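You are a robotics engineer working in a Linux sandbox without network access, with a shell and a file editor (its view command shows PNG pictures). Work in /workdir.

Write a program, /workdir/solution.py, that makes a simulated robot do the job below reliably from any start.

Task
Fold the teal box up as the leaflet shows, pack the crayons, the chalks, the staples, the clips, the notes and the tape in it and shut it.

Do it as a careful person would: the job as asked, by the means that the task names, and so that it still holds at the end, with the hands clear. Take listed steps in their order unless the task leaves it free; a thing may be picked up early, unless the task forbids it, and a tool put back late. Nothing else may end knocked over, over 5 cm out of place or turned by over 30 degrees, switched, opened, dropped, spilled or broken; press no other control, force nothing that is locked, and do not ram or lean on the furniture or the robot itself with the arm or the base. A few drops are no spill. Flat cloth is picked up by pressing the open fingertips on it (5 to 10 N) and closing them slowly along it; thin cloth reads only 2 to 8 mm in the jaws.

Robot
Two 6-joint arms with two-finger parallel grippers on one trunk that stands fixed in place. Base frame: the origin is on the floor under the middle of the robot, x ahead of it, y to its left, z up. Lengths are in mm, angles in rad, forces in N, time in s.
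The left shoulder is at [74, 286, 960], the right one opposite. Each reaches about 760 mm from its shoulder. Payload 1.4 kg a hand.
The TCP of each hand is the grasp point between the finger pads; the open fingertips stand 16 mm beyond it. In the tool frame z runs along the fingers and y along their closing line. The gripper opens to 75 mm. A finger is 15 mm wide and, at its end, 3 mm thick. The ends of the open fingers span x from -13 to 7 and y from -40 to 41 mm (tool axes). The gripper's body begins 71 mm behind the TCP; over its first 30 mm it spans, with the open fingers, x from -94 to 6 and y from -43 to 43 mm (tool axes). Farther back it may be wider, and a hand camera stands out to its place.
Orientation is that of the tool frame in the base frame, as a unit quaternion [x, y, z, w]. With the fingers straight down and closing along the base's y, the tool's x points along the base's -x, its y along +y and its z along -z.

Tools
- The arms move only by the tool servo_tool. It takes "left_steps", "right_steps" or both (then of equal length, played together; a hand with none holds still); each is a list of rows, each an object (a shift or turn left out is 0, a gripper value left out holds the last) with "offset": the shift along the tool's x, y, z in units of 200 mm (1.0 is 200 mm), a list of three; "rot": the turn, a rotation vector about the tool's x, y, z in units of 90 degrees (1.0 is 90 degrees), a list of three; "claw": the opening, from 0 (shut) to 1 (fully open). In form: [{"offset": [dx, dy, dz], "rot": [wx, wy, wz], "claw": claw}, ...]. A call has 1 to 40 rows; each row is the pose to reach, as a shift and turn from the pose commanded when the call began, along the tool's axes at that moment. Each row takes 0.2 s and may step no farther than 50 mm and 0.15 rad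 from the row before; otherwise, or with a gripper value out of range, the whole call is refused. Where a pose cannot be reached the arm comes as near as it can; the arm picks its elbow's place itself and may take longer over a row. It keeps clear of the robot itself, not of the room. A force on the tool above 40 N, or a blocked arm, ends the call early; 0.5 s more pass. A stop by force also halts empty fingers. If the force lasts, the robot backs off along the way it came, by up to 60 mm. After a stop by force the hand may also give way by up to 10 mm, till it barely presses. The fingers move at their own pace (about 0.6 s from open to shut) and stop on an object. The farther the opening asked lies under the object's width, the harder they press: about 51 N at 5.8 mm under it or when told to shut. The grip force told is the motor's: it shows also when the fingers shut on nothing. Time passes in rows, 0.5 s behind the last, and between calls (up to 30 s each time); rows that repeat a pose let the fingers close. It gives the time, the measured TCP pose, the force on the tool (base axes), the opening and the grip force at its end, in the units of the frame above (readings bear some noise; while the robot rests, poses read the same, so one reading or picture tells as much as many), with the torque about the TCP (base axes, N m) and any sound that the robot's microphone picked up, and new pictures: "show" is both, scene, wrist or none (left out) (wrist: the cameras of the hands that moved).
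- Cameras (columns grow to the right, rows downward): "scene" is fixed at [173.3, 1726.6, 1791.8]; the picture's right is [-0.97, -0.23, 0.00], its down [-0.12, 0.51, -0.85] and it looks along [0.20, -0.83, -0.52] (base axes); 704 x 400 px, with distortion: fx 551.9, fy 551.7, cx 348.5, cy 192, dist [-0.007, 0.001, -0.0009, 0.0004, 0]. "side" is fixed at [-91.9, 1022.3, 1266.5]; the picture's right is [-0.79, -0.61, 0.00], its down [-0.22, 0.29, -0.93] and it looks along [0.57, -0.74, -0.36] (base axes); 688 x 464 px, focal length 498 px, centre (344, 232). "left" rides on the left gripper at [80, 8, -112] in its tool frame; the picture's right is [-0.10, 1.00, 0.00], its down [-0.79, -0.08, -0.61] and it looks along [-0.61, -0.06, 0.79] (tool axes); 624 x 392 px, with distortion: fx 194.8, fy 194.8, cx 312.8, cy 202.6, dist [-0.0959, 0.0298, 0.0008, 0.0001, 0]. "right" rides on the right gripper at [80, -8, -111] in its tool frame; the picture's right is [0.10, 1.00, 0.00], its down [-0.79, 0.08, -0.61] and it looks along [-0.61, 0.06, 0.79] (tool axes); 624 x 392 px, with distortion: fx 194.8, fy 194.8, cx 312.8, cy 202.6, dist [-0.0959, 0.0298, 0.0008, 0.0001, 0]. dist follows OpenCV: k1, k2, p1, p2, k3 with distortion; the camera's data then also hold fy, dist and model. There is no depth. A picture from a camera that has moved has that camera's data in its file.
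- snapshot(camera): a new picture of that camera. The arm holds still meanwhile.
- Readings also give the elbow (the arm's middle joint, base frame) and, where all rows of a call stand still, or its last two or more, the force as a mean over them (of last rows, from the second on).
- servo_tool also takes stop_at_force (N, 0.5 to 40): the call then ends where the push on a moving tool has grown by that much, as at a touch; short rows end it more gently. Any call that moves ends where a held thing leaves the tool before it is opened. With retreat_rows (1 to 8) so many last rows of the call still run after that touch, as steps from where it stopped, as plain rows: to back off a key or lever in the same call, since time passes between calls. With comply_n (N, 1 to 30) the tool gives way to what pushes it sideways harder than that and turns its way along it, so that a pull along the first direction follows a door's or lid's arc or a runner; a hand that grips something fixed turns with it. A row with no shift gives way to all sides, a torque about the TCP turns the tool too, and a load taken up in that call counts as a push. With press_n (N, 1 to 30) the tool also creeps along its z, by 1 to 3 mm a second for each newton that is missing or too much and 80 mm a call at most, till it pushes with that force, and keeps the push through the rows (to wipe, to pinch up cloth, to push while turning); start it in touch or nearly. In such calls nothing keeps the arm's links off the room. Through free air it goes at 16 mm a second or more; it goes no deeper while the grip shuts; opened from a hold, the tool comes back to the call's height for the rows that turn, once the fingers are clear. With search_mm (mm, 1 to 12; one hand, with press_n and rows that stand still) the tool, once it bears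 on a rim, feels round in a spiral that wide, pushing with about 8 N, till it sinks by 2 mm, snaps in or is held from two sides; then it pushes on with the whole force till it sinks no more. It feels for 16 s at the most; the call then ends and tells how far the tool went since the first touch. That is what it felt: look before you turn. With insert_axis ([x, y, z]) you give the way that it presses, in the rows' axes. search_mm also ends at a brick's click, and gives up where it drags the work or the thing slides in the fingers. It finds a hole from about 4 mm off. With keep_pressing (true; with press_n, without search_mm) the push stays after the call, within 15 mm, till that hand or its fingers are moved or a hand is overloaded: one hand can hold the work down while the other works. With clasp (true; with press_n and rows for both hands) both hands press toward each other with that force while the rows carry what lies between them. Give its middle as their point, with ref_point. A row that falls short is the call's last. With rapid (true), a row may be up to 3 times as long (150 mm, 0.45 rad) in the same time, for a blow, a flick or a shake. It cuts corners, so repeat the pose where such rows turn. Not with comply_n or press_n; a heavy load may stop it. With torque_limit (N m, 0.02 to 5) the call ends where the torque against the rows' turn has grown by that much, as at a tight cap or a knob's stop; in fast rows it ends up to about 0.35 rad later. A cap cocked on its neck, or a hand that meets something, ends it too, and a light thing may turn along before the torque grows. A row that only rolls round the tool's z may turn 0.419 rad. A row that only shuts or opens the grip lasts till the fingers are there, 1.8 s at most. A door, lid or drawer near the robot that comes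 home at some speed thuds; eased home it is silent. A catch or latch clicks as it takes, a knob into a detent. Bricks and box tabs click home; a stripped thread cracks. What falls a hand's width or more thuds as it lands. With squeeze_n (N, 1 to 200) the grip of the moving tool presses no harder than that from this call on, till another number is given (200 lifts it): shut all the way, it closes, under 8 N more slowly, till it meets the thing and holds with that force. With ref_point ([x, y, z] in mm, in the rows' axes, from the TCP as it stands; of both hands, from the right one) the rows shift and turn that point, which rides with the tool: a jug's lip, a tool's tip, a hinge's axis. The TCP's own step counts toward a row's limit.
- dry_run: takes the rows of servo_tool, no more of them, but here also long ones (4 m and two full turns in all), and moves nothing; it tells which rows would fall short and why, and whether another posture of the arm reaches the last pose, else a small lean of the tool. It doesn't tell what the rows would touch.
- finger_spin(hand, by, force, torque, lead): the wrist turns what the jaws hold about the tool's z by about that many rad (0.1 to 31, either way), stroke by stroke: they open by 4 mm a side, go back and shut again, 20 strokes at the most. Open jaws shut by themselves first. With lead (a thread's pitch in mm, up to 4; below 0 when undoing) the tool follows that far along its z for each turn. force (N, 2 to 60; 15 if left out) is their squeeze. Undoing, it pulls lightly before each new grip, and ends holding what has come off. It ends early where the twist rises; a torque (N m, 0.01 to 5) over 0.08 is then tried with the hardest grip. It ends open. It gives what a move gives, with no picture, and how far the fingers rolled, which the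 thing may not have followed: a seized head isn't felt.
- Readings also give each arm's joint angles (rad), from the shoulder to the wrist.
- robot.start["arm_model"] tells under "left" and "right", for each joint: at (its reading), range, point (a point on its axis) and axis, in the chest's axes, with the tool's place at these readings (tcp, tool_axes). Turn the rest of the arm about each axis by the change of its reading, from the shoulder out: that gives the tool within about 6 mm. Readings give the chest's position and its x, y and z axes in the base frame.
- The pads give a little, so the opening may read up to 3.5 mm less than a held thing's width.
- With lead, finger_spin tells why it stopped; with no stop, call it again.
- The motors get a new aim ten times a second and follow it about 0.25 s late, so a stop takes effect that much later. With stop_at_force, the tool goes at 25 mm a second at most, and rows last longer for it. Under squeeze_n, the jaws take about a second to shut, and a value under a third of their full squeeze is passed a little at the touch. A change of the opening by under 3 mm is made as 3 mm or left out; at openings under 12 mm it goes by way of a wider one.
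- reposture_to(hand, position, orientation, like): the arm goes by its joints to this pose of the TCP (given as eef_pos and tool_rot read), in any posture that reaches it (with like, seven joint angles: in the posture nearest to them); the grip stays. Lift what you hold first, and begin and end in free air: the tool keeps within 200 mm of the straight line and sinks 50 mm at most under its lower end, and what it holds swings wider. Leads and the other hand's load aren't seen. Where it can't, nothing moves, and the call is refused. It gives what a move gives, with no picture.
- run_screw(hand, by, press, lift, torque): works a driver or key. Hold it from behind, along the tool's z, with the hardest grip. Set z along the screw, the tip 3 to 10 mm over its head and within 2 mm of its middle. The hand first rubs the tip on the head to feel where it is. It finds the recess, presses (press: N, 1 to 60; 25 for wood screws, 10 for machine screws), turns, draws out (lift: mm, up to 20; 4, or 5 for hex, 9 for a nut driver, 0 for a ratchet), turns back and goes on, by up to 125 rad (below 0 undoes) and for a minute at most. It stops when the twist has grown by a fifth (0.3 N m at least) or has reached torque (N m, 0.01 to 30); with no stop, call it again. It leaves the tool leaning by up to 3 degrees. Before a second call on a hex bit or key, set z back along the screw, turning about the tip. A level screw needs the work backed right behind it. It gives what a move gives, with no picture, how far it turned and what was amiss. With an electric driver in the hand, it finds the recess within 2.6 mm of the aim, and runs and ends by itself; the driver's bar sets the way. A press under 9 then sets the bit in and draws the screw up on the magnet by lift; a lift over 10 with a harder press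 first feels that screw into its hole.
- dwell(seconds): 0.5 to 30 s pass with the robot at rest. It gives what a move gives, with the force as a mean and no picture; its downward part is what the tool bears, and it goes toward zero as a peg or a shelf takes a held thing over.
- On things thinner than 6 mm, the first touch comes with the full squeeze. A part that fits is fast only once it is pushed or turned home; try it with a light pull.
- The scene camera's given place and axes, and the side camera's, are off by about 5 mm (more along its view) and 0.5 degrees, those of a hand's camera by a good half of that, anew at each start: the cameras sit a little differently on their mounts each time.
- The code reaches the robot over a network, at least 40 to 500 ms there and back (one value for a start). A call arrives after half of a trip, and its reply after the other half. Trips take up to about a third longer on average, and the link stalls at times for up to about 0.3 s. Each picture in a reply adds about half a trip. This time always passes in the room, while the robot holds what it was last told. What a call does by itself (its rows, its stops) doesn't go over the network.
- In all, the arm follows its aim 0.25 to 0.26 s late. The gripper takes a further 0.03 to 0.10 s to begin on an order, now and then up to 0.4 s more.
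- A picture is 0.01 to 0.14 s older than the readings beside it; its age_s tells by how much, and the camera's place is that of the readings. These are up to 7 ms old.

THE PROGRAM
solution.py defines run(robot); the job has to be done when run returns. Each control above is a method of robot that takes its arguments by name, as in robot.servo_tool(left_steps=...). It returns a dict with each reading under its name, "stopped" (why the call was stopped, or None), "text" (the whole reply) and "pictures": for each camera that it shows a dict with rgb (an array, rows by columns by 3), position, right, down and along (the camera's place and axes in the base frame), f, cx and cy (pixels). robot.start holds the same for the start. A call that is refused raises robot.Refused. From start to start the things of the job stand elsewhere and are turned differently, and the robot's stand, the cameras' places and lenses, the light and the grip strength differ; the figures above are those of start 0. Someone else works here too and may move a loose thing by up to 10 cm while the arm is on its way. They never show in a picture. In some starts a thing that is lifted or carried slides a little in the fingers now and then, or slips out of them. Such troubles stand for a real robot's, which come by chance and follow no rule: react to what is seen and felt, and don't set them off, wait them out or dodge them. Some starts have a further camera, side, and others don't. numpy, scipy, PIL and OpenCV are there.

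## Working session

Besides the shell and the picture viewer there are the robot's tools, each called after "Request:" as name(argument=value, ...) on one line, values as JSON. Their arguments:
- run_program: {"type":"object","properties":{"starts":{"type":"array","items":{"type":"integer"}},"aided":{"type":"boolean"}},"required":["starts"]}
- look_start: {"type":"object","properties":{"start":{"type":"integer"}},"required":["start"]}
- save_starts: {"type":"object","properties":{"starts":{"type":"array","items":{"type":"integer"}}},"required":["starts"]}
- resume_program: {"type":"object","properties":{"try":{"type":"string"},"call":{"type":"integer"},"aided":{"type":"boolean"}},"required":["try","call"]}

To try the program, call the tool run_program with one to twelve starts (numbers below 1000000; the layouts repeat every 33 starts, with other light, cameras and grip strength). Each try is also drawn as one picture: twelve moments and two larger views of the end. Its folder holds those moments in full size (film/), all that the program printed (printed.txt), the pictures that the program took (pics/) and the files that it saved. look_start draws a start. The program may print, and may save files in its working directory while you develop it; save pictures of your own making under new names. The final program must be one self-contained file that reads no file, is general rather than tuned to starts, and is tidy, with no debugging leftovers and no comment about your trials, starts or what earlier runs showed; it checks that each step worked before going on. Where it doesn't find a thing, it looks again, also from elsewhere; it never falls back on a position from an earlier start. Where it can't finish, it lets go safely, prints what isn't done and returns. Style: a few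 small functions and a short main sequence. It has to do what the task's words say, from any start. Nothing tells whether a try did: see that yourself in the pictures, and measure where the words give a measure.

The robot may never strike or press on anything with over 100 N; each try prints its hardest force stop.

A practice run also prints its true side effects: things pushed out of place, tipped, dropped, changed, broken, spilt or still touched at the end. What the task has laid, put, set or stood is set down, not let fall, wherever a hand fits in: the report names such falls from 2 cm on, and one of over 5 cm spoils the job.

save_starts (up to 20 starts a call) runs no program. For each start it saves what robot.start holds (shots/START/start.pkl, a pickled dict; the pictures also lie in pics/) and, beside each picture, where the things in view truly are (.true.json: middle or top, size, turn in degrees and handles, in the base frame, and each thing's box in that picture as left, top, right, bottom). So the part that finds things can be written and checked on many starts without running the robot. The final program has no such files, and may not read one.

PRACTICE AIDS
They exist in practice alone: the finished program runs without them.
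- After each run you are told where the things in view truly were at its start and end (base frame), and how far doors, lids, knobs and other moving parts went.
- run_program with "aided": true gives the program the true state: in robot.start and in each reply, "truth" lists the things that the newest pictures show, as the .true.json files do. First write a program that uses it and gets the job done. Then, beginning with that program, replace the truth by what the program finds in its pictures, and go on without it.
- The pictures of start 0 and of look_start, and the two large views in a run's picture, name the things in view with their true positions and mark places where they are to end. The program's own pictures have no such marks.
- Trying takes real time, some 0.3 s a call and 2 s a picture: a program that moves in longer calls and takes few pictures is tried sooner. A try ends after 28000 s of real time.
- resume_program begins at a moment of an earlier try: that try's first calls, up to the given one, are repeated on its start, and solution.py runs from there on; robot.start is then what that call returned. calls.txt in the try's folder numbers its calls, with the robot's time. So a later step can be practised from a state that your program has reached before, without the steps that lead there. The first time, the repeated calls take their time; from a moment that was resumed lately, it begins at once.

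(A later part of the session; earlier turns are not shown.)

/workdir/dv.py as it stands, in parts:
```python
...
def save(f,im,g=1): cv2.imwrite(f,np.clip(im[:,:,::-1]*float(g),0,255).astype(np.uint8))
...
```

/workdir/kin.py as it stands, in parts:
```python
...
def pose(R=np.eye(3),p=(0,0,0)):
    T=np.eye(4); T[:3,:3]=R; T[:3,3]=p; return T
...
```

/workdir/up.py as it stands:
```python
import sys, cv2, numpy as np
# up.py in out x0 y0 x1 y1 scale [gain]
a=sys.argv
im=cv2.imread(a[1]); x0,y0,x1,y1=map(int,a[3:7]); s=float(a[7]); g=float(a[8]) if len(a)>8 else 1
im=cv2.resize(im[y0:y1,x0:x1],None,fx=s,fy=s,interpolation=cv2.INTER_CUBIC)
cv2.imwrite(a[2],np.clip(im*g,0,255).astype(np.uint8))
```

```bash
cd /workdir; python3 - <<'E'
s=open('xl.py').read()
s=s.replace("""            s.keep(tag,r)
        return r
""","""            s.keep(tag,r)
        s.save(); return r
""").replace("""pickle.dump(s,open(f'st_{s.n}.pkl','wb')); print('saved',s.n)""","""r=s.r; s.r=None; pickle.dump(s,open(f'st_{s.n}.pkl','wb')); s.r=r""")
s=s.replace("""'rb')); return w""","""'rb')); w.r=rb.start; w.n0=w.n; w.n=0; return w""")
open('xl.py','w').write(s)
E
cat runs/013_start15/calls.txt | tail -9
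cat > solution.py <<'E'
import sys; sys.path.insert(0,'/workdir')
from xl import *
def run(robot):
    w=begin(robot,('013_start15',15)); w.n=15
    N=12
    u=np.array([-1.,0,0]); d=np.zeros(3)
    def at(a,r,lean,z0=1.5,gap=22.5): c,s=cs(a); return jaw(np.array([-106.5,0,z0])+r*(c*u+s*Z)-d,u,lean,-1,0,gap)
    lean,F=20,8
    w.go(left=[(at(0,56,lean,40),.3),(at(0,50,lean,12),.3)],show='wrist'); d+=w.see('left')-d
    w.go(left=[(at(0,47,lean,5),.3),(at(0,47,lean,1),.3),(at(0,47,lean,1),.3,(0,0,-1))],step=4)
    w.go(left=[(at(0,45.5,lean,1),.3,(2,0,0)),(at(0,45.5,lean,1),.3,(F,0,0))],right=[(None,0,(0,0,-N)),(None,0,(-F/2,0,-N))],step=4)
    def arc(a): c,s=cs(a); return (at(a,45.5,lean,1),.3,-F*(c*u+s*Z)+5*min(1,a/12)*(c*Z-s*u))
    for A in ((6,12),(16,20),(25,30),(37,45)):
        w.go(left=[arc(a) for a in A],step=20,fstep=9,tag=f'lift{A[1]}',show='wrist')
    w.go(left=[(at(45,45.5,lean),.3),(at(40,70,lean),.3)],right=[(None,0,(0,0,-N))],tag='off',show='wrist',fstep=5)
    for top in (70,90,110,130,150,170):
        a0=w.T['left side']['now']
        if a0<8: break
        L=lambda a:max(0,min(45,(100-a)*.7))
        def P(a,r,f=0):
            c,s=cs(a); n=c*Z-s*u; T=at(a,r,L(a),gap=0); T[:3,3]-=3.5*n; return (T,0,f*n)
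        b=max(a0-14,5); r=38
        w.go(left=[P(max(a0,25),75),P(b,60),P(b,r)])
        w.go(left=[P(a,r,5*min(1,max(0,(a-a0)/15))) for a in np.linspace(b,top,10)],tag=f'push{top}',show='wrist')
        w.go(left=[P(a,r) for a in np.linspace(top,top-45,5)]+[P(top-45,70)],tag=f'rel{top}',show='wrist')
    w.call('dwell',seconds=30); w.snap('left','later')
E
```

```text
12 35.5 s servo_tool
13 39.2 s servo_tool
14 40.9 s servo_tool
15 43.1 s servo_tool
16 45.5 s servo_tool
17 47.6 s servo_tool
18 49.9 s servo_tool
19 52.1 s servo_tool
20 53.6 s servo_tool
```

Request:
resume_program(try="runs/013_start15", call=15, aided=true)

```text
start 15: the program ran to its end; ended at 88 s after 10 calls; force stops 0; side effects: pack is still touched; picture: runs/014_start15/film.png
truly, at the start (base frame, mm): teal box middle [409.0, 184.0, 741.0], turned -99.0 degrees; crayons middle [448.0, -168.0, 761.0], turned 40.0 degrees; teal box inside top [410.0, 183.0, 743.0], turned -99.0 degrees; chalks middle [532.0, -97.0, 761.0], turned 40.0 degrees; staples middle [504.0, -235.0, 760.0], turned 40.0 degrees; clips middle [589.0, -165.0, 761.0], turned 40.0 degrees; notes middle [561.0, -303.0, 761.0], turned 40.0 degrees; tape middle [645.0, -232.0, 761.0], turned 40.0 degrees; teal box right front ear middle [290.0, 73.0, 741.0], turned to -0.0 degrees (shut 90.0, open 0.0); teal box right side middle [387.0, 56.0, 741.0], turned to 0.0 degrees (shut 90.0, open 0.0); teal box front wall middle [313.0, 200.0, 741.0], turned to -0.0 degrees (shut 90.0, open 0.0); teal box wall top middle [288.0, 204.0, 741.0], turned to -0.0 degrees (shut 90.0, open 0.0); teal box inner wall middle [263.0, 208.0, 741.0], turned to -0.0 degrees (shut 90.0, open 0.0); teal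 box right back ear middle [482.0, 41.0, 741.0], turned to 0.0 degrees (shut 90.0, open 0.0); teal box back wall middle [504.0, 168.0, 741.0], turned to -0.0 degrees (shut 90.0, open 0.0); teal box left front ear middle [332.0, 327.0, 741.0], turned to -0.0 degrees (shut 90.0, open 0.0)
truly, at the end (base frame, mm): teal box middle [410.0, 185.0, 741.0], turned -100.0 degrees; teal box inside top [411.0, 184.0, 743.0], turned -100.0 degrees; chalks middle [532.0, -97.0, 761.0], turned 40.0 degrees; staples middle [504.0, -235.0, 760.0], turned 40.0 degrees; clips middle [589.0, -165.0, 761.0], turned 40.0 degrees; notes middle [561.0, -303.0, 761.0], turned 40.0 degrees; tape middle [645.0, -232.0, 761.0], turned 40.0 degrees; teal box left side middle [431.0, 312.0, 741.0], turned to 0.0 degrees (shut 90.0, open 0.0); teal box front wall middle [314.0, 201.0, 741.0], turned to 0.0 degrees (shut 90.0, open 0.0); teal box right side middle [388.0, 57.0, 741.0], turned to 0.0 degrees (shut 90.0, open 0.0); teal box wall top middle [289.0, 205.0, 742.0], turned to -0.0 degrees (shut 90.0, open 0.0); teal box left front ear middle [333.0, 328.0, 742.0], turned to 0.0 degrees (shut 90.0, open 0.0); teal box left back ear middle [526.0, 296.0, 742.0], turned to 0.0 degrees (shut 90.0, open 0.0); teal box back wall middle [505.0, 169.0, 741.0], turned to 0.0 degrees (shut 90.0, open 0.0); teal box inner wall middle [264.0, 209.0, 742.0], turned to -0.0 degrees (shut 90.0, open 0.0); teal box right front ear middle [290.0, 74.0, 742.0], turned to 0.0 degrees (shut 90.0, open 0.0)
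truly, parts that move: teal box right front ear turns from 90 (shut) to 0 (open) degrees: -0 at the start, -0 to -0 on the way, 0 at the end; teal box right side turns from 90 (shut) to 0 (open) degrees: 0 at the start, 0 to 0 on the way, 0 at the end; teal box front wall turns from 90 (shut) to 0 (open) degrees: -0 at the start, -0 to -0 on the way, 0 at the end; teal box wall top turns from 90 (shut) to 0 (open) degrees: -0 at the start, -0 to -0 on the way, -0 at the end; teal box inner wall turns from 90 (shut) to 0 (open) degrees: -0 at the start, -0 to -0 on the way, -0 at the end; teal box right back ear turns from 90 (shut) to 0 (open) degrees: 0 at the start, 0 to 0 on the way, 0 at the end; teal box back wall turns from 90 (shut) to 0 (open) degrees: -0 at the start, -0 to -0 on the way, 0 at the end; teal box left front ear turns from 90 (shut) to 0 (open) degrees: -0 at the start, -0 to -0 on the way, 0 at the end
   see [-144.1    1.4   14. ] [1.3 4.6 3. ] 0.06 97
19 lift12 l [-139.4   -7.1   11. ] F[-10.2   2.8  -2.9] o22.9 {'left side': 7} [([409.0, 185.0, 741.0], -100.0, 0)]
20 lift20 l [-138.5   -7.5   12.9] F[-12.5   4.   -3.5] o22.9 {'left side': 10} [([409.0, 185.0, 741.0], -100.0, 0)]
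21 lift30 l [-84.9 -22.7  30.6] F[ 0.2  0.9 -0.4] o22.0 {} [([409.0, 185.0, 741.0], -100.0, 0)]
22 lift45 l [-80.8 -23.7  35.6] F[-1.7  3.8 -1.7] o22.0 {} [([409.0, 185.0, 741.0], -100.0, 0)]
23 off l [-151.2   -9.5   41.2] F[ 1.  -0.8 -0.5] o22.0 r [ 18.3 -16.    2.5] F[ 1.3  0.8 14.6] o0.0 {} [([409.0, 185.0, 741.0], -100.0, 0)]
25 later {} [([410.0, 185.0, 741.0], -100.0, 0)]
```

```bash
cd /workdir; cat > solution.py <<'E'
import sys; sys.path.insert(0,'/workdir')
from xl import *
def run(robot):
    w=begin(robot,('012_start15',13)); w.n=13
    w.go(right=[(w.aim('right',(10,-10,40),35),0),(w.aim('right',(200,-10,120),25),0)])
    u=np.array([-1.,0,0]); d=np.zeros(3); hg=np.array([-106.5,0,1.5])
    def G(lean,gap,up=0): return jaw(np.array([-99,0,3+up])-d,u,lean,-1,0,-gap)
    w.go(left=[(G(3,60,40),.8),(G(3,60,10),.8)],show='wrist'); d+=w.see('left'); d[2]=1
    P=10
    w.go(left=[(G(3,60,4),.8),(G(3,60),.8),(G(3,60),.8,(0,0,-P))],step=4,tag='down',show='wrist'); w.see('left')
    w.go(left=[(G(3,56),0,(0,0,-P)),(G(3,53),0,(0,0,-P))]+[(G(3,53),0,(0,0,-P))]*4,squeeze_n=15,tag='sq',show='wrist')
    for l in (-7,-15,-25,-35,-48):
        r=w.go(left=[(G(l,52),0,(0,0,-P))],step=6,tag=f'rot{l}',show='wrist'); print(w.B[:3,:3].T@r['left_torque']*1000)
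        if w.T['left side']['now']<2: break
    w.go(left=[(G(l+20,52),0,(0,0,-P))],step=6,tag='back',show='wrist')
    w.go(left=[(G(l+20,52),1,(0,0,-3)),(G(l+20,60),1),(G(l+20,60,40),1)],tag='off',show='wrist',squeeze_n=200)
    def K(a,r): c,s=cs(a); return jaw(hg+r*(c*u+s*Z)-d,u,90-a,-1)
    for top in (70,90,110,130,145):
        a0=w.T['left side']['now']
        if a0<20: break
        b=max(a0,35)
        w.go(left=[(K(b,70),.3),(K(b,45),.3),(K(b,14),.3),(K(b,14),0),(K(b,14),0),(K(b,14),0)])
        r=w.go(left=[(K(a,14),0,(0,0,-6)) for a in np.linspace(b,top,8)],tag=f'fold{top}',show='wrist'); print(w.B[:3,:3].T@r['left_torque']*1000)
        w.go(left=[(K(a,14),0,(0,0,-3)) for a in np.linspace(top,top-20,3)]+[(K(top-20,14),.5)]*3+[(K(top-20,60),.5)],tag=f'rel{top}',show='wrist')
    w.call('dwell',seconds=30); w.snap('left','later')
E
```

```text
(no output)
```

Request:
resume_program(try="runs/012_start15", call=13, aided=true)

```text
start 15: the program ran to its end; ended at 90 s after 10 calls; force stops 0; side effects: none; picture: runs/015_start15/film.png
truly, at the start (base frame, mm): teal box middle [409.0, 184.0, 741.0], turned -99.0 degrees; crayons middle [448.0, -168.0, 761.0], turned 40.0 degrees; teal box inside top [410.0, 183.0, 743.0], turned -99.0 degrees; chalks middle [532.0, -97.0, 761.0], turned 40.0 degrees; staples middle [504.0, -235.0, 760.0], turned 40.0 degrees; clips middle [589.0, -165.0, 761.0], turned 40.0 degrees; notes middle [561.0, -303.0, 761.0], turned 40.0 degrees; tape middle [645.0, -232.0, 761.0], turned 40.0 degrees; teal box right front ear middle [290.0, 73.0, 741.0], turned to -0.0 degrees (shut 90.0, open 0.0); teal box right side middle [387.0, 56.0, 741.0], turned to 0.0 degrees (shut 90.0,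 open 0.0); teal box front wall middle [313.0, 200.0, 741.0], turned to -0.0 degrees (shut 90.0, open 0.0); teal box wall top middle [288.0, 204.0, 741.0], turned to -0.0 degrees (shut 90.0, open 0.0); teal box inner wall middle [263.0, 208.0, 741.0], turned to -0.0 degrees (shut 90.0, open 0.0); teal box right back ear middle [482.0, 41.0, 741.0], turned to 0.0 degrees (shut 90.0, open 0.0); teal box back wall middle [504.0, 168.0, 741.0], turned to -0.0 degrees (shut 90.0, open 0.0); teal box left front ear middle [332.0, 327.0, 741.0], turned to -0.0 degrees (shut 90.0, open 0.0)
truly, at the end (base frame, mm): teal box middle [412.0, 219.0, 742.0], turned -101.0 degrees; crayons middle [448.0, -168.0, 761.0], turned 40.0 degrees; teal box inside top [414.0, 219.0, 743.0], turned -101.0 degrees; chalks middle [532.0, -97.0, 761.0], turned 40.0 degrees; staples middle [504.0, -235.0, 760.0], turned 40.0 degrees; clips middle [589.0, -165.0, 761.0], turned 40.0 degrees; notes middle [561.0, -303.0, 761.0], turned 40.0 degrees; tape middle [645.0, -232.0, 761.0], turned 40.0 degrees; teal box left side middle [436.0, 346.0, 742.0], turned to 0.0 degrees (shut 90.0, open 0.0); teal box left front ear middle [339.0, 365.0, 742.0], turned to 0.4 degrees (shut 90.0, open 0.0); teal box left back ear middle [531.0, 328.0, 742.0], turned to 0.5 degrees (shut 90.0, open 0.0); teal box front wall middle [317.0, 238.0, 742.0], turned to 0.1 degrees (shut 90.0, open 0.0); teal box back wall middle [507.0, 201.0, 742.0], turned to -0.0 degrees (shut 90.0, open 0.0); teal box wall top middle [292.0, 243.0, 742.0], turned to -0.0 degrees (shut 90.0, open 0.0); teal box right side middle [388.0, 93.0, 742.0], turned to 0.0 degrees (shut 90.0, open 0.0); teal box inner wall middle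 [267.0, 247.0, 742.0], turned to -0.0 degrees (shut 90.0, open 0.0)
truly, parts that move: teal box right front ear turns from 90 (shut) to 0 (open) degrees: -0 at the start, -0 to -0 on the way, 0 at the end; teal box right side turns from 90 (shut) to 0 (open) degrees: 0 at the start, 0 to 0 on the way, 0 at the end; teal box front wall turns from 90 (shut) to 0 (open) degrees: -0 at the start, -0 to 0.1 on the way, 0.1 at the end; teal box wall top turns from 90 (shut) to 0 (open) degrees: -0 at the start, -0 to -0 on the way, -0 at the end; teal box inner wall turns from 90 (shut) to 0 (open) degrees: -0 at the start, -0 to -0 on the way, -0 at the end; teal box right back ear turns from 90 (shut) to 0 (open) degrees: 0 at the start, 0 to 0 on the way, 0 at the end; teal box back wall turns from 90 (shut) to 0 (open) degrees: -0 at the start, -0 to 0.1 on the way, -0 at the end; teal box left front ear turns from 90 (shut) to 0 (open) degrees: -0 at the start, -0 to 0.4 on the way, 0.4 at the end
   see [-126.6   -1.2    9.9] [0.8 3.  3.8] 0.09 108
16 down l [-130.1   -7.5   -1.9] F[ 1.7  0.5 13.7] o59.8 {} [([409.0, 185.0, 741.0], -100.0, 0)]
   see [-126.6   -4.8    3.4] [3.5 2.6 5.3] 0.1 98
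17 sq l [-128.7   -7.2   -1.6] F[-2.7 -0.  12.4] o48.4 {'left side': 1} [([410.0, 185.0, 741.0], -100.0, 0)]
18 rot-7 l [-128.1   -6.1    3.3] F[-3.5  2.3 10.2] o48.0 {'left side': 11} [([410.0, 185.0, 741.0], -100.0, 0)]
[   0.2 -384.7   90. ]
19 rot-15 l [-122.8   -5.6    4.9] F[ 0.5 -0.4  7.2] o31.6 {} [([410.0, 186.0, 741.0], -100.0, 0)]
[-48.3 -78.5  10. ]
20 back l [-119.6   -6.7   -0.4] F[ 1.7 -1.9 12. ] o0.0 {} [([410.0, 190.0, 741.0], -100.0, 0)]
21 off l [-126.3   -6.8   35.3] F[-0.2 -0.5 -1.6] o75.0 {} [([412.0, 219.0, 742.0], -101.0, 0)]
23 later {} [([412.0, 219.0, 742.0], -101.0, 0)]
```

```bash
cd /workdir; cat > solution.py <<'E'
import sys; sys.path.insert(0,'/workdir')
from xl import *
def run(robot):
    w=begin(robot,('013_start15',15)); w.n=15
    u=np.array([0,-1.,0]); d=np.zeros(3); hg=np.array([-125,-70.7,1.5]); E='left front ear'
    def at(a,r,lean,dz=0,gap=22.5): c,s=cs(a); return jaw(hg+r*(c*u+s*Z)+dz*Z-d,u,lean,-1,0,gap)
    lean,F=20,3
    w.go(left=[(at(0,68,lean,60),.3),(at(0,64,lean,10),.3)],show='wrist'); d+=w.see('left'); d[2]=1
    w.go(left=[(at(0,61,lean,4),.3),(at(0,61,lean,-.5),.3),(at(0,61,lean,-.5),.3,(0,0,-1))],step=4)
    w.go(left=[(at(0,58.7,lean),.3,(0,1,0)),(at(0,58.7,lean),.3,(0,F,0))],step=4,tag='push',show='wrist')
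    def arc(a): c,s=cs(a); return (at(a,58.7,lean),.3,-F*(c*u+s*Z)+1*min(1,a/12)*(c*Z-s*u))
    w.go(left=[arc(a) for a in range(6,46,6)],step=20,tag='lift',show='wrist')
    w.go(left=[(at(42,58.7,lean),.3),(at(35,80,lean),.3)],tag='off',show='wrist')
    for top in (65,90,110):
        a0=w.T[E]['now']
        if a0<8: return
        L=lambda a:max(0,min(30,(100-a)*.5))
        def P(a,r,f=0):
            c,s=cs(a); n=c*Z-s*u; T=at(a,r,L(a),gap=0); T[:3,3]-=3.5*n; return (T,0,f*n)
        b=max(a0-12,5); r=52
        w.go(left=[P(max(a0,25),85),P(b,70),P(b,r)])
        w.go(left=[P(a,r,1) for a in np.linspace(b,top,10)],tag=f'push{top}',show='wrist')
        w.go(left=[P(a,r) for a in np.linspace(top,top-45,5)]+[P(top-45,80)],tag=f'rel{top}',show='wrist')
    w.go(left=[(hand((-140,-100,100),180),.4)],right=[(w.aim('right',(10,-10,5),25),0),(w.aim('right',(10,-10,40),25),0),(w.aim('right',(200,-10,120),25),0)],tag='away',show='wrist')
    def K(a,up=0):
        c=np.array([-106.5,0,1.5]); T=hand((-124,-70.7,14+up),0,15,0); T[:3,3]-=d
        return pose(p=c)@pose(rot([0,np.radians(a),0]))@pose(p=-c)@T
    w.go(left=[(K(0,70),.4),(K(0),.4),(K(0),0),(K(0),0),(K(0),0)],tag='pinch',show='wrist')
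    for a in (15,30,45,60):
        r=w.go(left=[(K(a-7),0,(0,0,-4)),(K(a),0,(0,0,-4))],tag=f'side{a}',show='wrist'); print(w.B[:3,:3].T@r['left_torque']*1000)
    w.go(left=[(K(50),0),(K(40),0),(K(40),.4),(K(40),.4),(K(40,70),.4)],tag='rel',show='wrist')
E
```

```text
(no output)
```

Request:
resume_program(try="runs/013_start15", call=15, aided=true)

```text
start 15: the program ran to its end; ended at 55 s after 5 calls; force stops 0; side effects: pack is still touched; picture: runs/016_start15/film.png
truly, at the start (base frame, mm): teal box middle [409.0, 184.0, 741.0], turned -99.0 degrees; crayons middle [448.0, -168.0, 761.0], turned 40.0 degrees; teal box inside top [410.0, 183.0, 743.0], turned -99.0 degrees; chalks middle [532.0, -97.0, 761.0], turned 40.0 degrees; staples middle [504.0, -235.0, 760.0], turned 40.0 degrees; clips middle [589.0, -165.0, 761.0], turned 40.0 degrees; notes middle [561.0, -303.0, 761.0], turned 40.0 degrees; tape middle [645.0, -232.0, 761.0], turned 40.0 degrees; teal box right front ear middle [290.0, 73.0, 741.0], turned to -0.0 degrees (shut 90.0, open 0.0); teal box right side middle [387.0, 56.0, 741.0], turned to 0.0 degrees (shut 90.0, open 0.0); teal box front wall middle [313.0, 200.0, 741.0], turned to -0.0 degrees (shut 90.0, open 0.0); teal box wall top middle [288.0, 204.0, 741.0], turned to -0.0 degrees (shut 90.0, open 0.0); teal box inner wall middle [263.0, 208.0, 741.0], turned to -0.0 degrees (shut 90.0, open 0.0); teal box right back ear middle [482.0, 41.0, 741.0], turned to 0.0 degrees (shut 90.0, open 0.0); teal box back wall middle [504.0, 168.0, 741.0], turned to -0.0 degrees (shut 90.0, open 0.0); teal box left front ear middle [332.0, 327.0, 741.0], turned to -0.0 degrees (shut 90.0, open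 0.0)
truly, at the end (base frame, mm): teal box middle [409.0, 185.0, 741.0], turned -100.0 degrees; crayons middle [448.0, -168.0, 761.0], turned 40.0 degrees; teal box inside top [411.0, 184.0, 743.0], turned -100.0 degrees; chalks middle [532.0, -97.0, 761.0], turned 40.0 degrees; staples middle [504.0, -235.0, 760.0], turned 40.0 degrees; clips middle [589.0, -165.0, 761.0], turned 40.0 degrees; notes middle [561.0, -303.0, 761.0], turned 40.0 degrees; tape middle [645.0, -232.0, 761.0], turned 40.0 degrees; teal box left front ear middle [333.0, 328.0, 742.0], turned to 0.0 degrees (shut 90.0, open 0.0); teal box front wall middle [314.0, 201.0, 741.0], turned to 0.0 degrees (shut 90.0, open 0.0); teal box right side middle [388.0, 57.0, 741.0], turned to 0.0 degrees (shut 90.0, open 0.0); teal box wall top middle [288.0, 205.0, 742.0], turned to -0.0 degrees (shut 90.0, open 0.0); teal box back wall middle [505.0, 169.0, 741.0], turned to 0.0 degrees (shut 90.0, open 0.0); teal box inner wall middle [263.0, 209.0, 742.0], turned to -0.0 degrees (shut 90.0, open 0.0); teal box right front ear middle [290.0, 74.0, 742.0], turned to 0.0 degrees (shut 90.0, open 0.0); teal box left side middle [431.0, 312.0, 741.0], turned to 0.0 degrees (shut 90.0, open 0.0)
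truly, parts that move: teal box right front ear turns from 90 (shut) to 0 (open) degrees: -0 at the start, -0 to -0 on the way, 0 at the end; teal box right side turns from 90 (shut) to 0 (open) degrees: 0 at the start, 0 to 0 on the way, 0 at the end; teal box front wall turns from 90 (shut) to 0 (open) degrees: -0 at the start, -0 to -0 on the way, 0 at the end; teal box wall top turns from 90 (shut) to 0 (open) degrees: -0 at the start, -0 to -0 on the way, -0 at the end; teal box inner wall turns from 90 (shut) to 0 (open) degrees: -0 at the start, -0 to -0 on the way, -0 at the end; teal box right back ear turns from 90 (shut) to 0 (open) degrees: 0 at the start, 0 to 0 on the way, 0 at the end; teal box back wall turns from 90 (shut) to 0 (open) degrees: -0 at the start, -0 to -0 on the way, 0 at the end; teal box left front ear turns from 90 (shut) to 0 (open) degrees: -0 at the start, -0 to -0 on the way, 0 at the end
   see [-119.  -131.1   10.2] [ 4.5 -0.5 -0.9] 0.07 91
18 push l [-127.9 -123.5    5.2] F[-0.9 -9.7 11.2] o22.3 {} [([409.0, 185.0, 741.0], -100.0, 0)]
19 lift l [-136.5  -89.9   47. ] F[-0.4  0.  -1.7] o22.0 {} [([409.0, 185.0, 741.0], -100.0, 0)]
20 off l [-128.8 -129.3   46.7] F[-1.1  2.  -1.1] o22.0 {} [([409.0, 185.0, 741.0], -100.0, 0)]
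```

```bash
cd /workdir; python3 up.py runs/016_start15/k_018_left.png v/a.png 200 90 420 260 4 1.2; python3 - <<'E'
from xl import *
f=open('runs/016_start15/calls.pkl','rb')
while 1:
    try: n,tag,D=pickle.load(f)
    except EOFError: break
    for h,(q,lead,qr,F,Tq,tip,goal) in D.items(): print(n,tag,h,q,(qr-q)*1000,lead*1000,F,tip[:3,3])
E
```

```text
16 None left [-0.4  0.2  2.8 -0.1  1.4  1. ] [ -5.7  11.1  10.6  -3.8   3.  -13.5] [ 4.5 13.  10.  -9.   1.6  7.5] [0.0, 0.8, 1.8] [-123.5 -130.7   11.2]
17 None left [-0.4  0.2  2.7 -0.2  1.4  1. ] [-12.2  -4.8   0.9  22.3  -8.2 -18.3] [-4.5 13.  -0.9 -9.  -6.8 -7.5] [-4.7, 0.6, 13.7] [-128.6 -125.7    4.2]
18 push left [-0.4  0.2  2.7 -0.2  1.4  1. ] [-13.   -7.9   4.9  20.4 -11.9  -9.8] [  4.5  13.  -10.    5.6  -1.7   7.5] [-9.4, 2.4, 11.2] [-127.9 -123.5    5.2]
19 lift left [-0.4  0.1  2.6  0.1  1.4  1.1] [  1.    5.2  -1.5 -63.3  -1.4   7.2] [  4.5 -13.  -10.    9.    7.5   7.5] [0.1, 0.4, -1.7] [-136.5  -89.9   47. ]
20 off left [-0.4 -0.   2.7  0.1  1.4  1. ] [ -2.6   7.3   9.7  -6.7   4.2 -10. ] [ -4.5 -13.   10.    9.   -7.5  -7.5] [2.2, 0.8, -1.1] [-128.8 -129.3   46.7]
```

View /workdir/v/a.png

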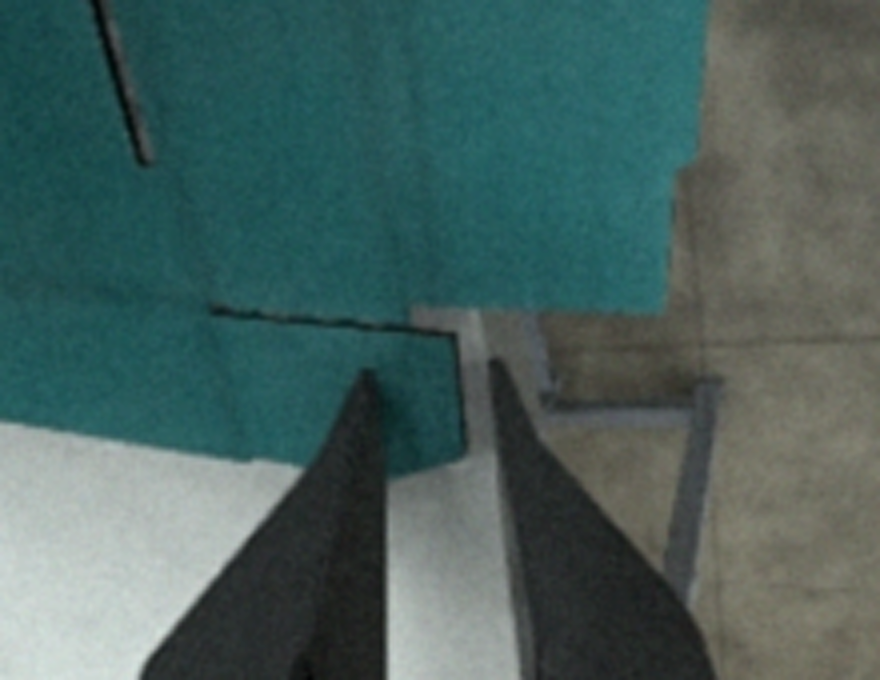

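```bash
cd /workdir; python3 - <<'E'
s=open('solution.py').read()
s=s.replace("""    w=begin(robot,('013_start15',15)); w.n=15
""","""    w=begin(robot,('012_start15',13)); w.n=13
    w.go(right=[(w.aim('right',(10,-10,40),35),0),(w.aim('right',(200,-10,120),25),0)])
    D=lambda y,z,h=90:hand((0,y,z),h)
    w.go(left=[(D(-20,60),.8),(D(-20,12),.8)])
    w.go(left=[(D(-20,4),.8),(D(-20,4),.8,(0,0,-5))],step=4,tag='press',show='wrist')
    w.go(left=[(D(20,4,95),.8,(0,2,-5))],step=8,tag='drag',show='wrist')
    w.go(left=[(D(20,5,95),.8),(D(20,60,95),.8),(hand((-150,-80,90),90),.3)],tag='up',show='wrist'); w.rebox()
    Hd=lambda z:w.aim('right',(0,-40,z),25)
    w.go(right=[(Hd(50),0),(Hd(12),0)])
    w.go(right=[(Hd(5),0),(Hd(5),0,(0,0,-9))],step=5,tag='press')
""").replace("(10,-10,5),25),0),(w.aim('right',(10,-10,40),25)","(0,-40,5),25),0),(w.aim('right',(0,-40,40),25)")
s=s.replace("""    w.go(left=[(at(0,61,lean,4),.3),(at(0,61,lean,-.5),.3),(at(0,61,lean,-.5),.3,(0,0,-1))],step=4)
""","""    w.go(left=[(at(0,61,lean,4),.3),(at(0,61,lean,-.5),.3),(at(0,61,lean,-.5),.3,(0,0,-1))],step=4,tag='down')
    d[2]-=w.tip('left')[2,3]-at(0,61,lean,-.5)[2,3]+.3; print(d)
""")
open('solution.py','w').write(s)
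E
```

```text
(no output)
```

Request:
resume_program(try="runs/012_start15", call=13, aided=true)

```text
start 15: the program ran to its end; ended at 71 s after 12 calls; force stops 0; side effects: pack is still touched; picture: runs/017_start15/film.png
truly, at the start (base frame, mm): teal box middle [409.0, 184.0, 741.0], turned -99.0 degrees; crayons middle [448.0, -168.0, 761.0], turned 40.0 degrees; teal box inside top [410.0, 183.0, 743.0], turned -99.0 degrees; chalks middle [532.0, -97.0, 761.0], turned 40.0 degrees; staples middle [504.0, -235.0, 760.0], turned 40.0 degrees; clips middle [589.0, -165.0, 761.0], turned 40.0 degrees; notes middle [561.0, -303.0, 761.0], turned 40.0 degrees; tape middle [645.0, -232.0, 761.0], turned 40.0 degrees; teal box right front ear middle [290.0, 73.0, 741.0], turned to -0.0 degrees (shut 90.0, open 0.0); teal box right side middle [387.0, 56.0, 741.0], turned to 0.0 degrees (shut 90.0, open 0.0); teal box front wall middle [313.0, 200.0, 741.0], turned to -0.0 degrees (shut 90.0, open 0.0); teal box wall top middle [288.0, 204.0, 741.0], turned to -0.0 degrees (shut 90.0, open 0.0); teal box inner wall middle [263.0, 208.0, 741.0], turned to -0.0 degrees (shut 90.0, open 0.0); teal box right back ear middle [482.0, 41.0, 741.0], turned to 0.0 degrees (shut 90.0, open 0.0); teal box back wall middle [504.0, 168.0, 741.0], turned to -0.0 degrees (shut 90.0, open 0.0); teal box left front ear middle [332.0, 327.0, 741.0], turned to -0.0 degrees (shut 90.0, open 0.0)
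truly, at the end (base frame, mm): teal box middle [432.0, 178.0, 741.0], turned -99.0 degrees; crayons middle [448.0, -168.0, 761.0], turned 40.0 degrees; teal box inside top [433.0, 178.0, 743.0], turned -99.0 degrees; chalks middle [532.0, -97.0, 761.0], turned 40.0 degrees; staples middle [504.0, -235.0, 760.0], turned 40.0 degrees; clips middle [589.0, -165.0, 761.0], turned 40.0 degrees; notes middle [561.0, -303.0, 761.0], turned 40.0 degrees; tape middle [645.0, -232.0, 761.0], turned 40.0 degrees; teal box front wall middle [336.0, 193.0, 742.0], turned to 0.0 degrees (shut 90.0, open 0.0); teal box left front ear middle [353.0, 321.0, 742.0], turned to 0.3 degrees (shut 90.0, open 0.0); teal box wall top middle [310.0, 197.0, 742.0], turned to -0.0 degrees (shut 90.0, open 0.0); teal box inner wall middle [285.0, 201.0, 742.0], turned to -0.0 degrees (shut 90.0, open 0.0); teal box right side middle [412.0, 51.0, 742.0], turned to 0.1 degrees (shut 90.0, open 0.0); teal box right front ear middle [314.0, 66.0, 742.0], turned to 0.0 degrees (shut 90.0, open 0.0); teal box back wall middle [527.0, 164.0, 742.0], turned to 0.0 degrees (shut 90.0, open 0.0); teal box left side middle [451.0, 306.0, 742.0], turned to 0.0 degrees (shut 90.0, open 0.0)
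truly, parts that move: teal box right front ear turns from 90 (shut) to 0 (open) degrees: -0 at the start, -0 to -0 on the way, 0 at the end; teal box right side turns from 90 (shut) to 0 (open) degrees: 0 at the start, 0 to 0.1 on the way, 0.1 at the end; teal box front wall turns from 90 (shut) to 0 (open) degrees: -0 at the start, -0 to -0 on the way, 0 at the end; teal box wall top turns from 90 (shut) to 0 (open) degrees: -0 at the start, -0 to -0 on the way, -0 at the end; teal box inner wall turns from 90 (shut) to 0 (open) degrees: -0 at the start, -0 to -0 on the way, -0 at the end; teal box right back ear turns from 90 (shut) to 0 (open) degrees: 0 at the start, 0 to 0.1 on the way, 0.1 at the end; teal box back wall turns from 90 (shut) to 0 (open) degrees: -0 at the start, -0 to 0.1 on the way, 0 at the end; teal box left front ear turns from 90 (shut) to 0 (open) degrees: -0 at the start, -0 to 0.3 on the way, 0.3 at the end
16 press l [  1.6 -26.7   1.1] F[-0.8 -0.1  8.2] o60.1 {} [([409.0, 185.0, 741.0], -100.0, 0)]
17 drag l [1.4 1.2 1.3] F[ 0.6 -7.2  6.2] o60.1 {} [([430.0, 179.0, 741.0], -98.0, 0)]
18 up l [-147.8  -81.5   85.1] F[-0.   3.3 -0.8] o22.3 {} [([431.0, 178.0, 742.0], -98.0, 0)]
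20 press r [  4.5 -45.1   4.5] F[ 2.3 -0.2 13. ] o0.0
   see [-120.1 -133.2    9.8] [ 3.9 -2.8 -0.4] 0.12 82
22 down l [-129.  -124.     4.1] F[-1.1 -3.  13.1] o22.3
[ 3.9 -2.8  0.4]
23 push l [-127.9 -121.8    5.3] F[-0.4 -8.8 10.3] o22.6 {} [([431.0, 178.0, 741.0], -98.0, 0)]
24 lift l [-135.2  -88.2   47.7] F[-0.7 -0.4 -1.6] o22.3 {} [([432.0, 178.0, 741.0], -99.0, 0)]
25 off l [-127.7 -126.9   47.8] F[-0.7  2.3 -1.5] o22.3 {} [([432.0, 178.0, 741.0], -99.0, 0)]
```

```bash
cd /workdir; python3 - <<'E'
s=open('xl.py').read()
s=s.replace("for h in P: a=s.A[h]; a.cmd=rd(r,h); a.q=a.qr.copy(); a.goal=a.true(a.q); a.F=np.zeros(3); a.lead*=0\n","s.resync()\n")
s=s.replace("q+a.lead+Jt.T@F","q+a.lead+getattr(a,'bias',0)+Jt.T@F")
s=s.replace("    def keep(s,tag,r):","""    def resync(s):
        for h,a in s.A.items(): a.cmd=rd(s.r,h); a.q=a.qr.copy(); a.goal=a.true(a.q); a.F=np.zeros(3); a.lead*=0
    def settle(s,h,tol=.6,**kw):
        a=s.A[h]; o=[]
        for k in range(4):
            e=a.q-a.qr; er=np.linalg.norm(a.true(a.q)[:3,3]-a.true(a.qr)[:3,3]); o.append(round(er,1))
            if er<tol: break
            m=abs(e)>.0008; a.lead=np.where(m,FR*np.sign(e),a.lead); a.bias=getattr(a,'bias',0)+e*m*.8
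            s.go(**{h:[(None,None)]})
        print('   settle',*o,getattr(a,'bias',0)*1000)
        if kw: s.go(**{h:[(None,None)]},**kw)
    def keep(s,tag,r):""")
s=s.replace("w.n0=w.n; w.n=0; return w","""w.note(rb.start)
        if src==('012_start15',13): w.resync()
        return w""")
open('xl.py','w').write(s)
s=open('solution.py').read()
s=s.replace("""    w.go(left=[(at(0,68,lean,60),.3),(at(0,64,lean,10),.3)],show='wrist'); d+=w.see('left'); d[2]=1
""","""    w.go(left=[(at(0,68,lean,60),.3),(at(0,61,lean,8),.3)],show='wrist'); d+=w.see('left'); d[2]=1
    w.go(left=[(at(0,61,lean,4),.3)]); w.settle('left')
""")
s=s.replace("""    w.go(left=[arc(a) for a in range(6,46,6)]""","""    w.go(left=[arc(a) for a in (1,2,3,4,5,7,9)],tag='lift0',show='wrist')
    w.go(left=[arc(a) for a in range(12,46,6)]""")
open('solution.py','w').write(s)
E
```

```text
(no output)
```

Request:
resume_program(try="runs/012_start15", call=13, aided=true)

```text
start 15: the program ran to its end; ended at 79 s after 18 calls; force stops 0; side effects: pack is still touched; picture: runs/018_start15/film.png
truly, at the start (base frame, mm): teal box middle [409.0, 184.0, 741.0], turned -99.0 degrees; crayons middle [448.0, -168.0, 761.0], turned 40.0 degrees; teal box inside top [410.0, 183.0, 743.0], turned -99.0 degrees; chalks middle [532.0, -97.0, 761.0], turned 40.0 degrees; staples middle [504.0, -235.0, 760.0], turned 40.0 degrees; clips middle [589.0, -165.0, 761.0], turned 40.0 degrees; notes middle [561.0, -303.0, 761.0], turned 40.0 degrees; tape middle [645.0, -232.0, 761.0], turned 40.0 degrees; teal box right front ear middle [290.0, 73.0, 741.0], turned to -0.0 degrees (shut 90.0, open 0.0); teal box right side middle [387.0, 56.0, 741.0], turned to 0.0 degrees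 (shut 90.0, open 0.0); teal box front wall middle [313.0, 200.0, 741.0], turned to -0.0 degrees (shut 90.0, open 0.0); teal box wall top middle [288.0, 204.0, 741.0], turned to -0.0 degrees (shut 90.0, open 0.0); teal box inner wall middle [263.0, 208.0, 741.0], turned to -0.0 degrees (shut 90.0, open 0.0); teal box right back ear middle [482.0, 41.0, 741.0], turned to 0.0 degrees (shut 90.0, open 0.0); teal box back wall middle [504.0, 168.0, 741.0], turned to -0.0 degrees (shut 90.0, open 0.0); teal box left front ear middle [332.0, 327.0, 741.0], turned to -0.0 degrees (shut 90.0, open 0.0)
truly, at the end (base frame, mm): teal box middle [434.0, 179.0, 741.0], turned -99.0 degrees; crayons middle [448.0, -168.0, 761.0], turned 40.0 degrees; teal box inside top [436.0, 179.0, 743.0], turned -99.0 degrees; chalks middle [532.0, -97.0, 761.0], turned 40.0 degrees; staples middle [504.0, -235.0, 760.0], turned 40.0 degrees; clips middle [589.0, -165.0, 761.0], turned 40.0 degrees; notes middle [561.0, -303.0, 761.0], turned 40.0 degrees; tape middle [645.0, -232.0, 761.0], turned 40.0 degrees; teal box front wall middle [338.0, 194.0, 741.0], turned to 0.0 degrees (shut 90.0, open 0.0); teal box left front ear middle [355.0, 322.0, 741.0], turned to 0.0 degrees (shut 90.0, open 0.0); teal box wall top middle [313.0, 197.0, 742.0], turned to -0.0 degrees (shut 90.0, open 0.0); teal box inner wall middle [287.0, 201.0, 742.0], turned to -0.0 degrees (shut 90.0, open 0.0); teal box right side middle [415.0, 51.0, 742.0], turned to 0.1 degrees (shut 90.0, open 0.0); teal box right front ear middle [317.0, 66.0, 742.0], turned to 0.0 degrees (shut 90.0, open 0.0); teal box left side middle [453.0, 307.0, 741.0], turned to 0.0 degrees (shut 90.0, open 0.0); teal box back wall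 middle [530.0, 165.0, 741.0], turned to 0.0 degrees (shut 90.0, open 0.0)
truly, parts that move: teal box right front ear turns from 90 (shut) to 0 (open) degrees: -0 at the start, -0 to -0 on the way, 0 at the end; teal box right side turns from 90 (shut) to 0 (open) degrees: 0 at the start, 0 to 0.1 on the way, 0.1 at the end; teal box front wall turns from 90 (shut) to 0 (open) degrees: -0 at the start, -0 to -0 on the way, 0 at the end; teal box wall top turns from 90 (shut) to 0 (open) degrees: -0 at the start, -0 to -0 on the way, -0 at the end; teal box inner wall turns from 90 (shut) to 0 (open) degrees: -0 at the start, -0 to -0 on the way, -0 at the end; teal box right back ear turns from 90 (shut) to 0 (open) degrees: 0 at the start, 0 to 0.1 on the way, 0.1 at the end; teal box back wall turns from 90 (shut) to 0 (open) degrees: -0 at the start, -0 to -0 on the way, 0 at the end; teal box left front ear turns from 90 (shut) to 0 (open) degrees: -0 at the start, -0.1 to -0 on the way, 0 at the end
16 press l [  1.1 -21.4   2. ] F[-0.6  0.2  5.1] o60.1 {} [([409.0, 185.0, 741.0], -100.0, 0)]
17 drag l [ 0.4 17.2  1.3] F[ 0.1 -4.6  3.1] o60.1 {} [([434.0, 179.0, 742.0], -99.0, 0)]
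18 up l [-148.9  -78.6   90.2] F[-0.4  2.3 -0.5] o22.3 {} [([434.0, 179.0, 741.0], -98.0, 0)]
20 press r [  5.8 -45.3   3.9] F[ 4.5 -1.5 12.8] o0.0
   see [-118.6 -127.2   15.3] [ 5.4 -3.8  2.3] 0.13 82
   settle 1.7 1.5 1.5 1.3 [ 1.5  4.7 -2.8 -2.3  2.   6.1]
27 down l [-130.5 -117.4    6.7] F[-0.7 -3.3 10.7] o22.3
[ 5.4 -3.8 -2.1]
28 push l [-137.6  -95.3   16.7] F[ 0.1  0.3 -1.5] o22.3 {} [([434.0, 179.0, 741.0], -99.0, 0)]
29 lift0 l [-140.2  -87.5   28.9] F[-0.6  0.6 -0.9] o22.3 {} [([434.0, 179.0, 741.0], -99.0, 0)]
30 lift l [-137.4  -81.    55.2] F[ 0.2 -0.4 -2.1] o22.3 {} [([434.0, 179.0, 741.0], -99.0, 0)]
31 off l [-129.7 -122.    53. ] F[ 1.6  1.6 -0.1] o22.3 {} [([434.0, 179.0, 741.0], -99.0, 0)]
```

```bash
cd /workdir; cp solution.py ex_ear.py; cat > solution.py <<'E'
import sys; sys.path.insert(0,'/workdir')
from xl import *
def run(robot):
    w=begin(robot,('018_start15',26))
    u=np.array([0,-1.,0]); d=np.array([5.4,-3.8,1]); hg=np.array([-125,-70.7,1.5]); E='left front ear'
    def at(a,r,lean,dz=0,gap=22.5): c,s=cs(a); return jaw(hg+r*(c*u+s*Z)+dz*Z-d,u,lean,-1,0,gap)
    lean,F=20,3
    for dz in (8,6,5,4,3,2,1,0,-1):
        w.go(left=[(at(0,65,lean,dz),.3)],tag=f'dz{dz}',show='wrist'); w.see('left')
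E
```

```text
(no output)
```

Request:
resume_program(try="runs/018_start15", call=26, aided=true)

```text
start 15: the program ran to its end; ended at 80 s after 9 calls; force stops 0; side effects: pack is still touched; picture: runs/019_start15/film.png
truly, at the start (base frame, mm): teal box middle [409.0, 184.0, 741.0], turned -99.0 degrees; crayons middle [448.0, -168.0, 761.0], turned 40.0 degrees; teal box inside top [410.0, 183.0, 743.0], turned -99.0 degrees; chalks middle [532.0, -97.0, 761.0], turned 40.0 degrees; staples middle [504.0, -235.0, 760.0], turned 40.0 degrees; clips middle [589.0, -165.0, 761.0], turned 40.0 degrees; notes middle [561.0, -303.0, 761.0], turned 40.0 degrees; tape middle [645.0, -232.0, 761.0], turned 40.0 degrees; teal box right front ear middle [290.0, 73.0, 741.0], turned to -0.0 degrees (shut 90.0, open 0.0); teal box right side middle [387.0, 56.0, 741.0], turned to 0.0 degrees (shut 90.0, open 0.0); teal box front wall middle [313.0, 200.0, 741.0], turned to -0.0 degrees (shut 90.0, open 0.0); teal box wall top middle [288.0, 204.0, 741.0], turned to -0.0 degrees (shut 90.0, open 0.0); teal box inner wall middle [263.0, 208.0, 741.0], turned to -0.0 degrees (shut 90.0, open 0.0); teal box right back ear middle [482.0, 41.0, 741.0], turned to 0.0 degrees (shut 90.0, open 0.0); teal box back wall middle [504.0, 168.0, 741.0], turned to -0.0 degrees (shut 90.0, open 0.0); teal box left front ear middle [332.0, 327.0, 741.0], turned to -0.0 degrees (shut 90.0, open 0.0)
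truly, at the end (base frame, mm): teal box middle [434.0, 179.0, 741.0], turned -99.0 degrees; crayons middle [448.0, -168.0, 761.0], turned 40.0 degrees; teal box inside top [435.0, 179.0, 743.0], turned -99.0 degrees; chalks middle [532.0, -97.0, 761.0], turned 40.0 degrees; staples middle [504.0, -235.0, 760.0], turned 40.0 degrees; clips middle [589.0, -165.0, 761.0], turned 40.0 degrees; notes middle [561.0, -303.0, 761.0], turned 40.0 degrees; tape middle [645.0, -232.0, 761.0], turned 40.0 degrees; teal box left front ear middle [355.0, 322.0, 741.0], turned to 0.0 degrees (shut 90.0, open 0.0); teal box front wall middle [338.0, 194.0, 741.0], turned to 0.0 degrees (shut 90.0, open 0.0); teal box wall top middle [312.0, 197.0, 742.0], turned to -0.0 degrees (shut 90.0, open 0.0); teal box inner wall middle [287.0, 201.0, 742.0], turned to -0.0 degrees (shut 90.0, open 0.0); teal box right side middle [415.0, 51.0, 742.0], turned to 0.1 degrees (shut 90.0, open 0.0); teal box right front ear middle [317.0, 66.0, 742.0], turned to 0.0 degrees (shut 90.0, open 0.0); teal box left side middle [453.0, 307.0, 741.0], turned to 0.0 degrees (shut 90.0, open 0.0); teal box back wall middle [529.0, 165.0, 741.0], turned to 0.0 degrees (shut 90.0, open 0.0)
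truly, parts that move: teal box right front ear turns from 90 (shut) to 0 (open) degrees: -0 at the start, -0 to -0 on the way, 0 at the end; teal box right side turns from 90 (shut) to 0 (open) degrees: 0 at the start, 0 to 0.1 on the way, 0.1 at the end; teal box front wall turns from 90 (shut) to 0 (open) degrees: -0 at the start, -0 to -0 on the way, 0 at the end; teal box wall top turns from 90 (shut) to 0 (open) degrees: -0 at the start, -0 to -0 on the way, -0 at the end; teal box inner wall turns from 90 (shut) to 0 (open) degrees: -0 at the start, -0 to -0 on the way, -0 at the end; teal box right back ear turns from 90 (shut) to 0 (open) degrees: 0 at the start, 0 to 0.1 on the way, 0.1 at the end; teal box back wall turns from 90 (shut) to 0 (open) degrees: -0 at the start, -0 to -0 on the way, 0 at the end; teal box left front ear turns from 90 (shut) to 0 (open) degrees: -0 at the start, -0 to -0 on the way, 0 at the end
27 dz8 l [-131.5 -122.3   12. ] F[-0.7  1.8 -1.3] o22.3 {} [([434.0, 179.0, 741.0], -99.0, 0)]
   see [-124.9 -122.7   12. ] [ 6.6 -0.4  0.1] 0.12 90
28 dz6 l [-130.6 -123.9    8.5] F[ 1.3 -0.4  1. ] o22.3 {} [([434.0, 179.0, 741.0], -99.0, 0)]
   see [-124.1 -124.4    9.4] [ 6.5 -0.5  0.9] 0.12 90
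29 dz5 l [-130.2 -124.8    6.5] F[0.8 0.2 1.1] o22.3 {} [([434.0, 179.0, 741.0], -99.0, 0)]
   see [-123.4 -125.9    7. ] [ 6.8 -1.1  0.5] 0.13 103
30 dz4 l [-130.4 -124.3    6.5] F[ 0.9 -0.2  0.8] o22.3 {} [([434.0, 179.0, 741.0], -99.0, 0)]
   see [-123.3 -125.8    7.5] [ 7.1 -1.5  1. ] 0.12 93
31 dz3 l [-130.6 -123.9    5.4] F[-0.4 -0.3  2.9] o22.3 {} [([434.0, 179.0, 741.0], -99.0, 0)]
   see [-123.6 -125.6    6.2] [ 7.  -1.7  0.8] 0.13 92
32 dz2 l [-130.1 -125.     4.8] F[-0.2 -0.8  5.1] o22.3 {} [([434.0, 179.0, 741.0], -99.0, 0)]
   see [-123.6 -125.5    5.9] [ 6.4 -0.6  1.1] 0.13 102
33 dz1 l [-130.2 -124.5    5. ] F[ 1.  -1.2  5.7] o22.0 {} [([434.0, 179.0, 741.0], -99.0, 0)]
   see [-123.5 -125.7    6.4] [ 6.8 -1.2  1.3] 0.13 95
34 dz0 l [-130.2 -124.4    4.7] F[ 0.1 -1.7  8.1] o22.3 {} [([434.0, 179.0, 741.0], -99.0, 0)]
   see [-124.4 -125.     5.3] [ 5.8 -0.6  0.7] 0.12 90
35 dz-1 l [-129.7 -124.7    4.7] F[ 0.4 -2.4  7.9] o22.3 {} [([434.0, 179.0, 741.0], -99.0, 0)]
   see [-124.1 -125.2    5.7] [ 5.6 -0.5  1. ] 0.1 91
```

```bash
cd /workdir; python3 - <<'E'
s=open('ex_ear.py').read()
a=s.index("    w=begin"); b=s.index("    def arc(a)")
s=s[:a]+"""    w=begin(robot,('019_start15',30))
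    u=np.array([0,-1.,0]); d=np.array([6.6,-.7,-1.2]); hg=np.array([-125,-70.7,1.5]); E='left front ear'
    def at(a,r,lean,dz=0,gap=22.5): c,s=cs(a); return jaw(hg+r*(c*u+s*Z)+dz*Z-d,u,lean,-1,0,gap)
    lean,F=20,3
    w.go(left=[(at(0,61,lean,2),.3),(at(0,61,lean,0),.3),(at(0,61,lean,-1),.3)],step=2,tag='down')
    w.go(left=[(at(0,58.7,lean,-1),.3,(0,1,0)),(at(0,58.7,lean,-1),.3,(0,F,0))],step=4,fstep=1,tag='push',show='wrist')
"""+s[b:]
open('solution.py','w').write(s)
E
```

```text
(no output)
```

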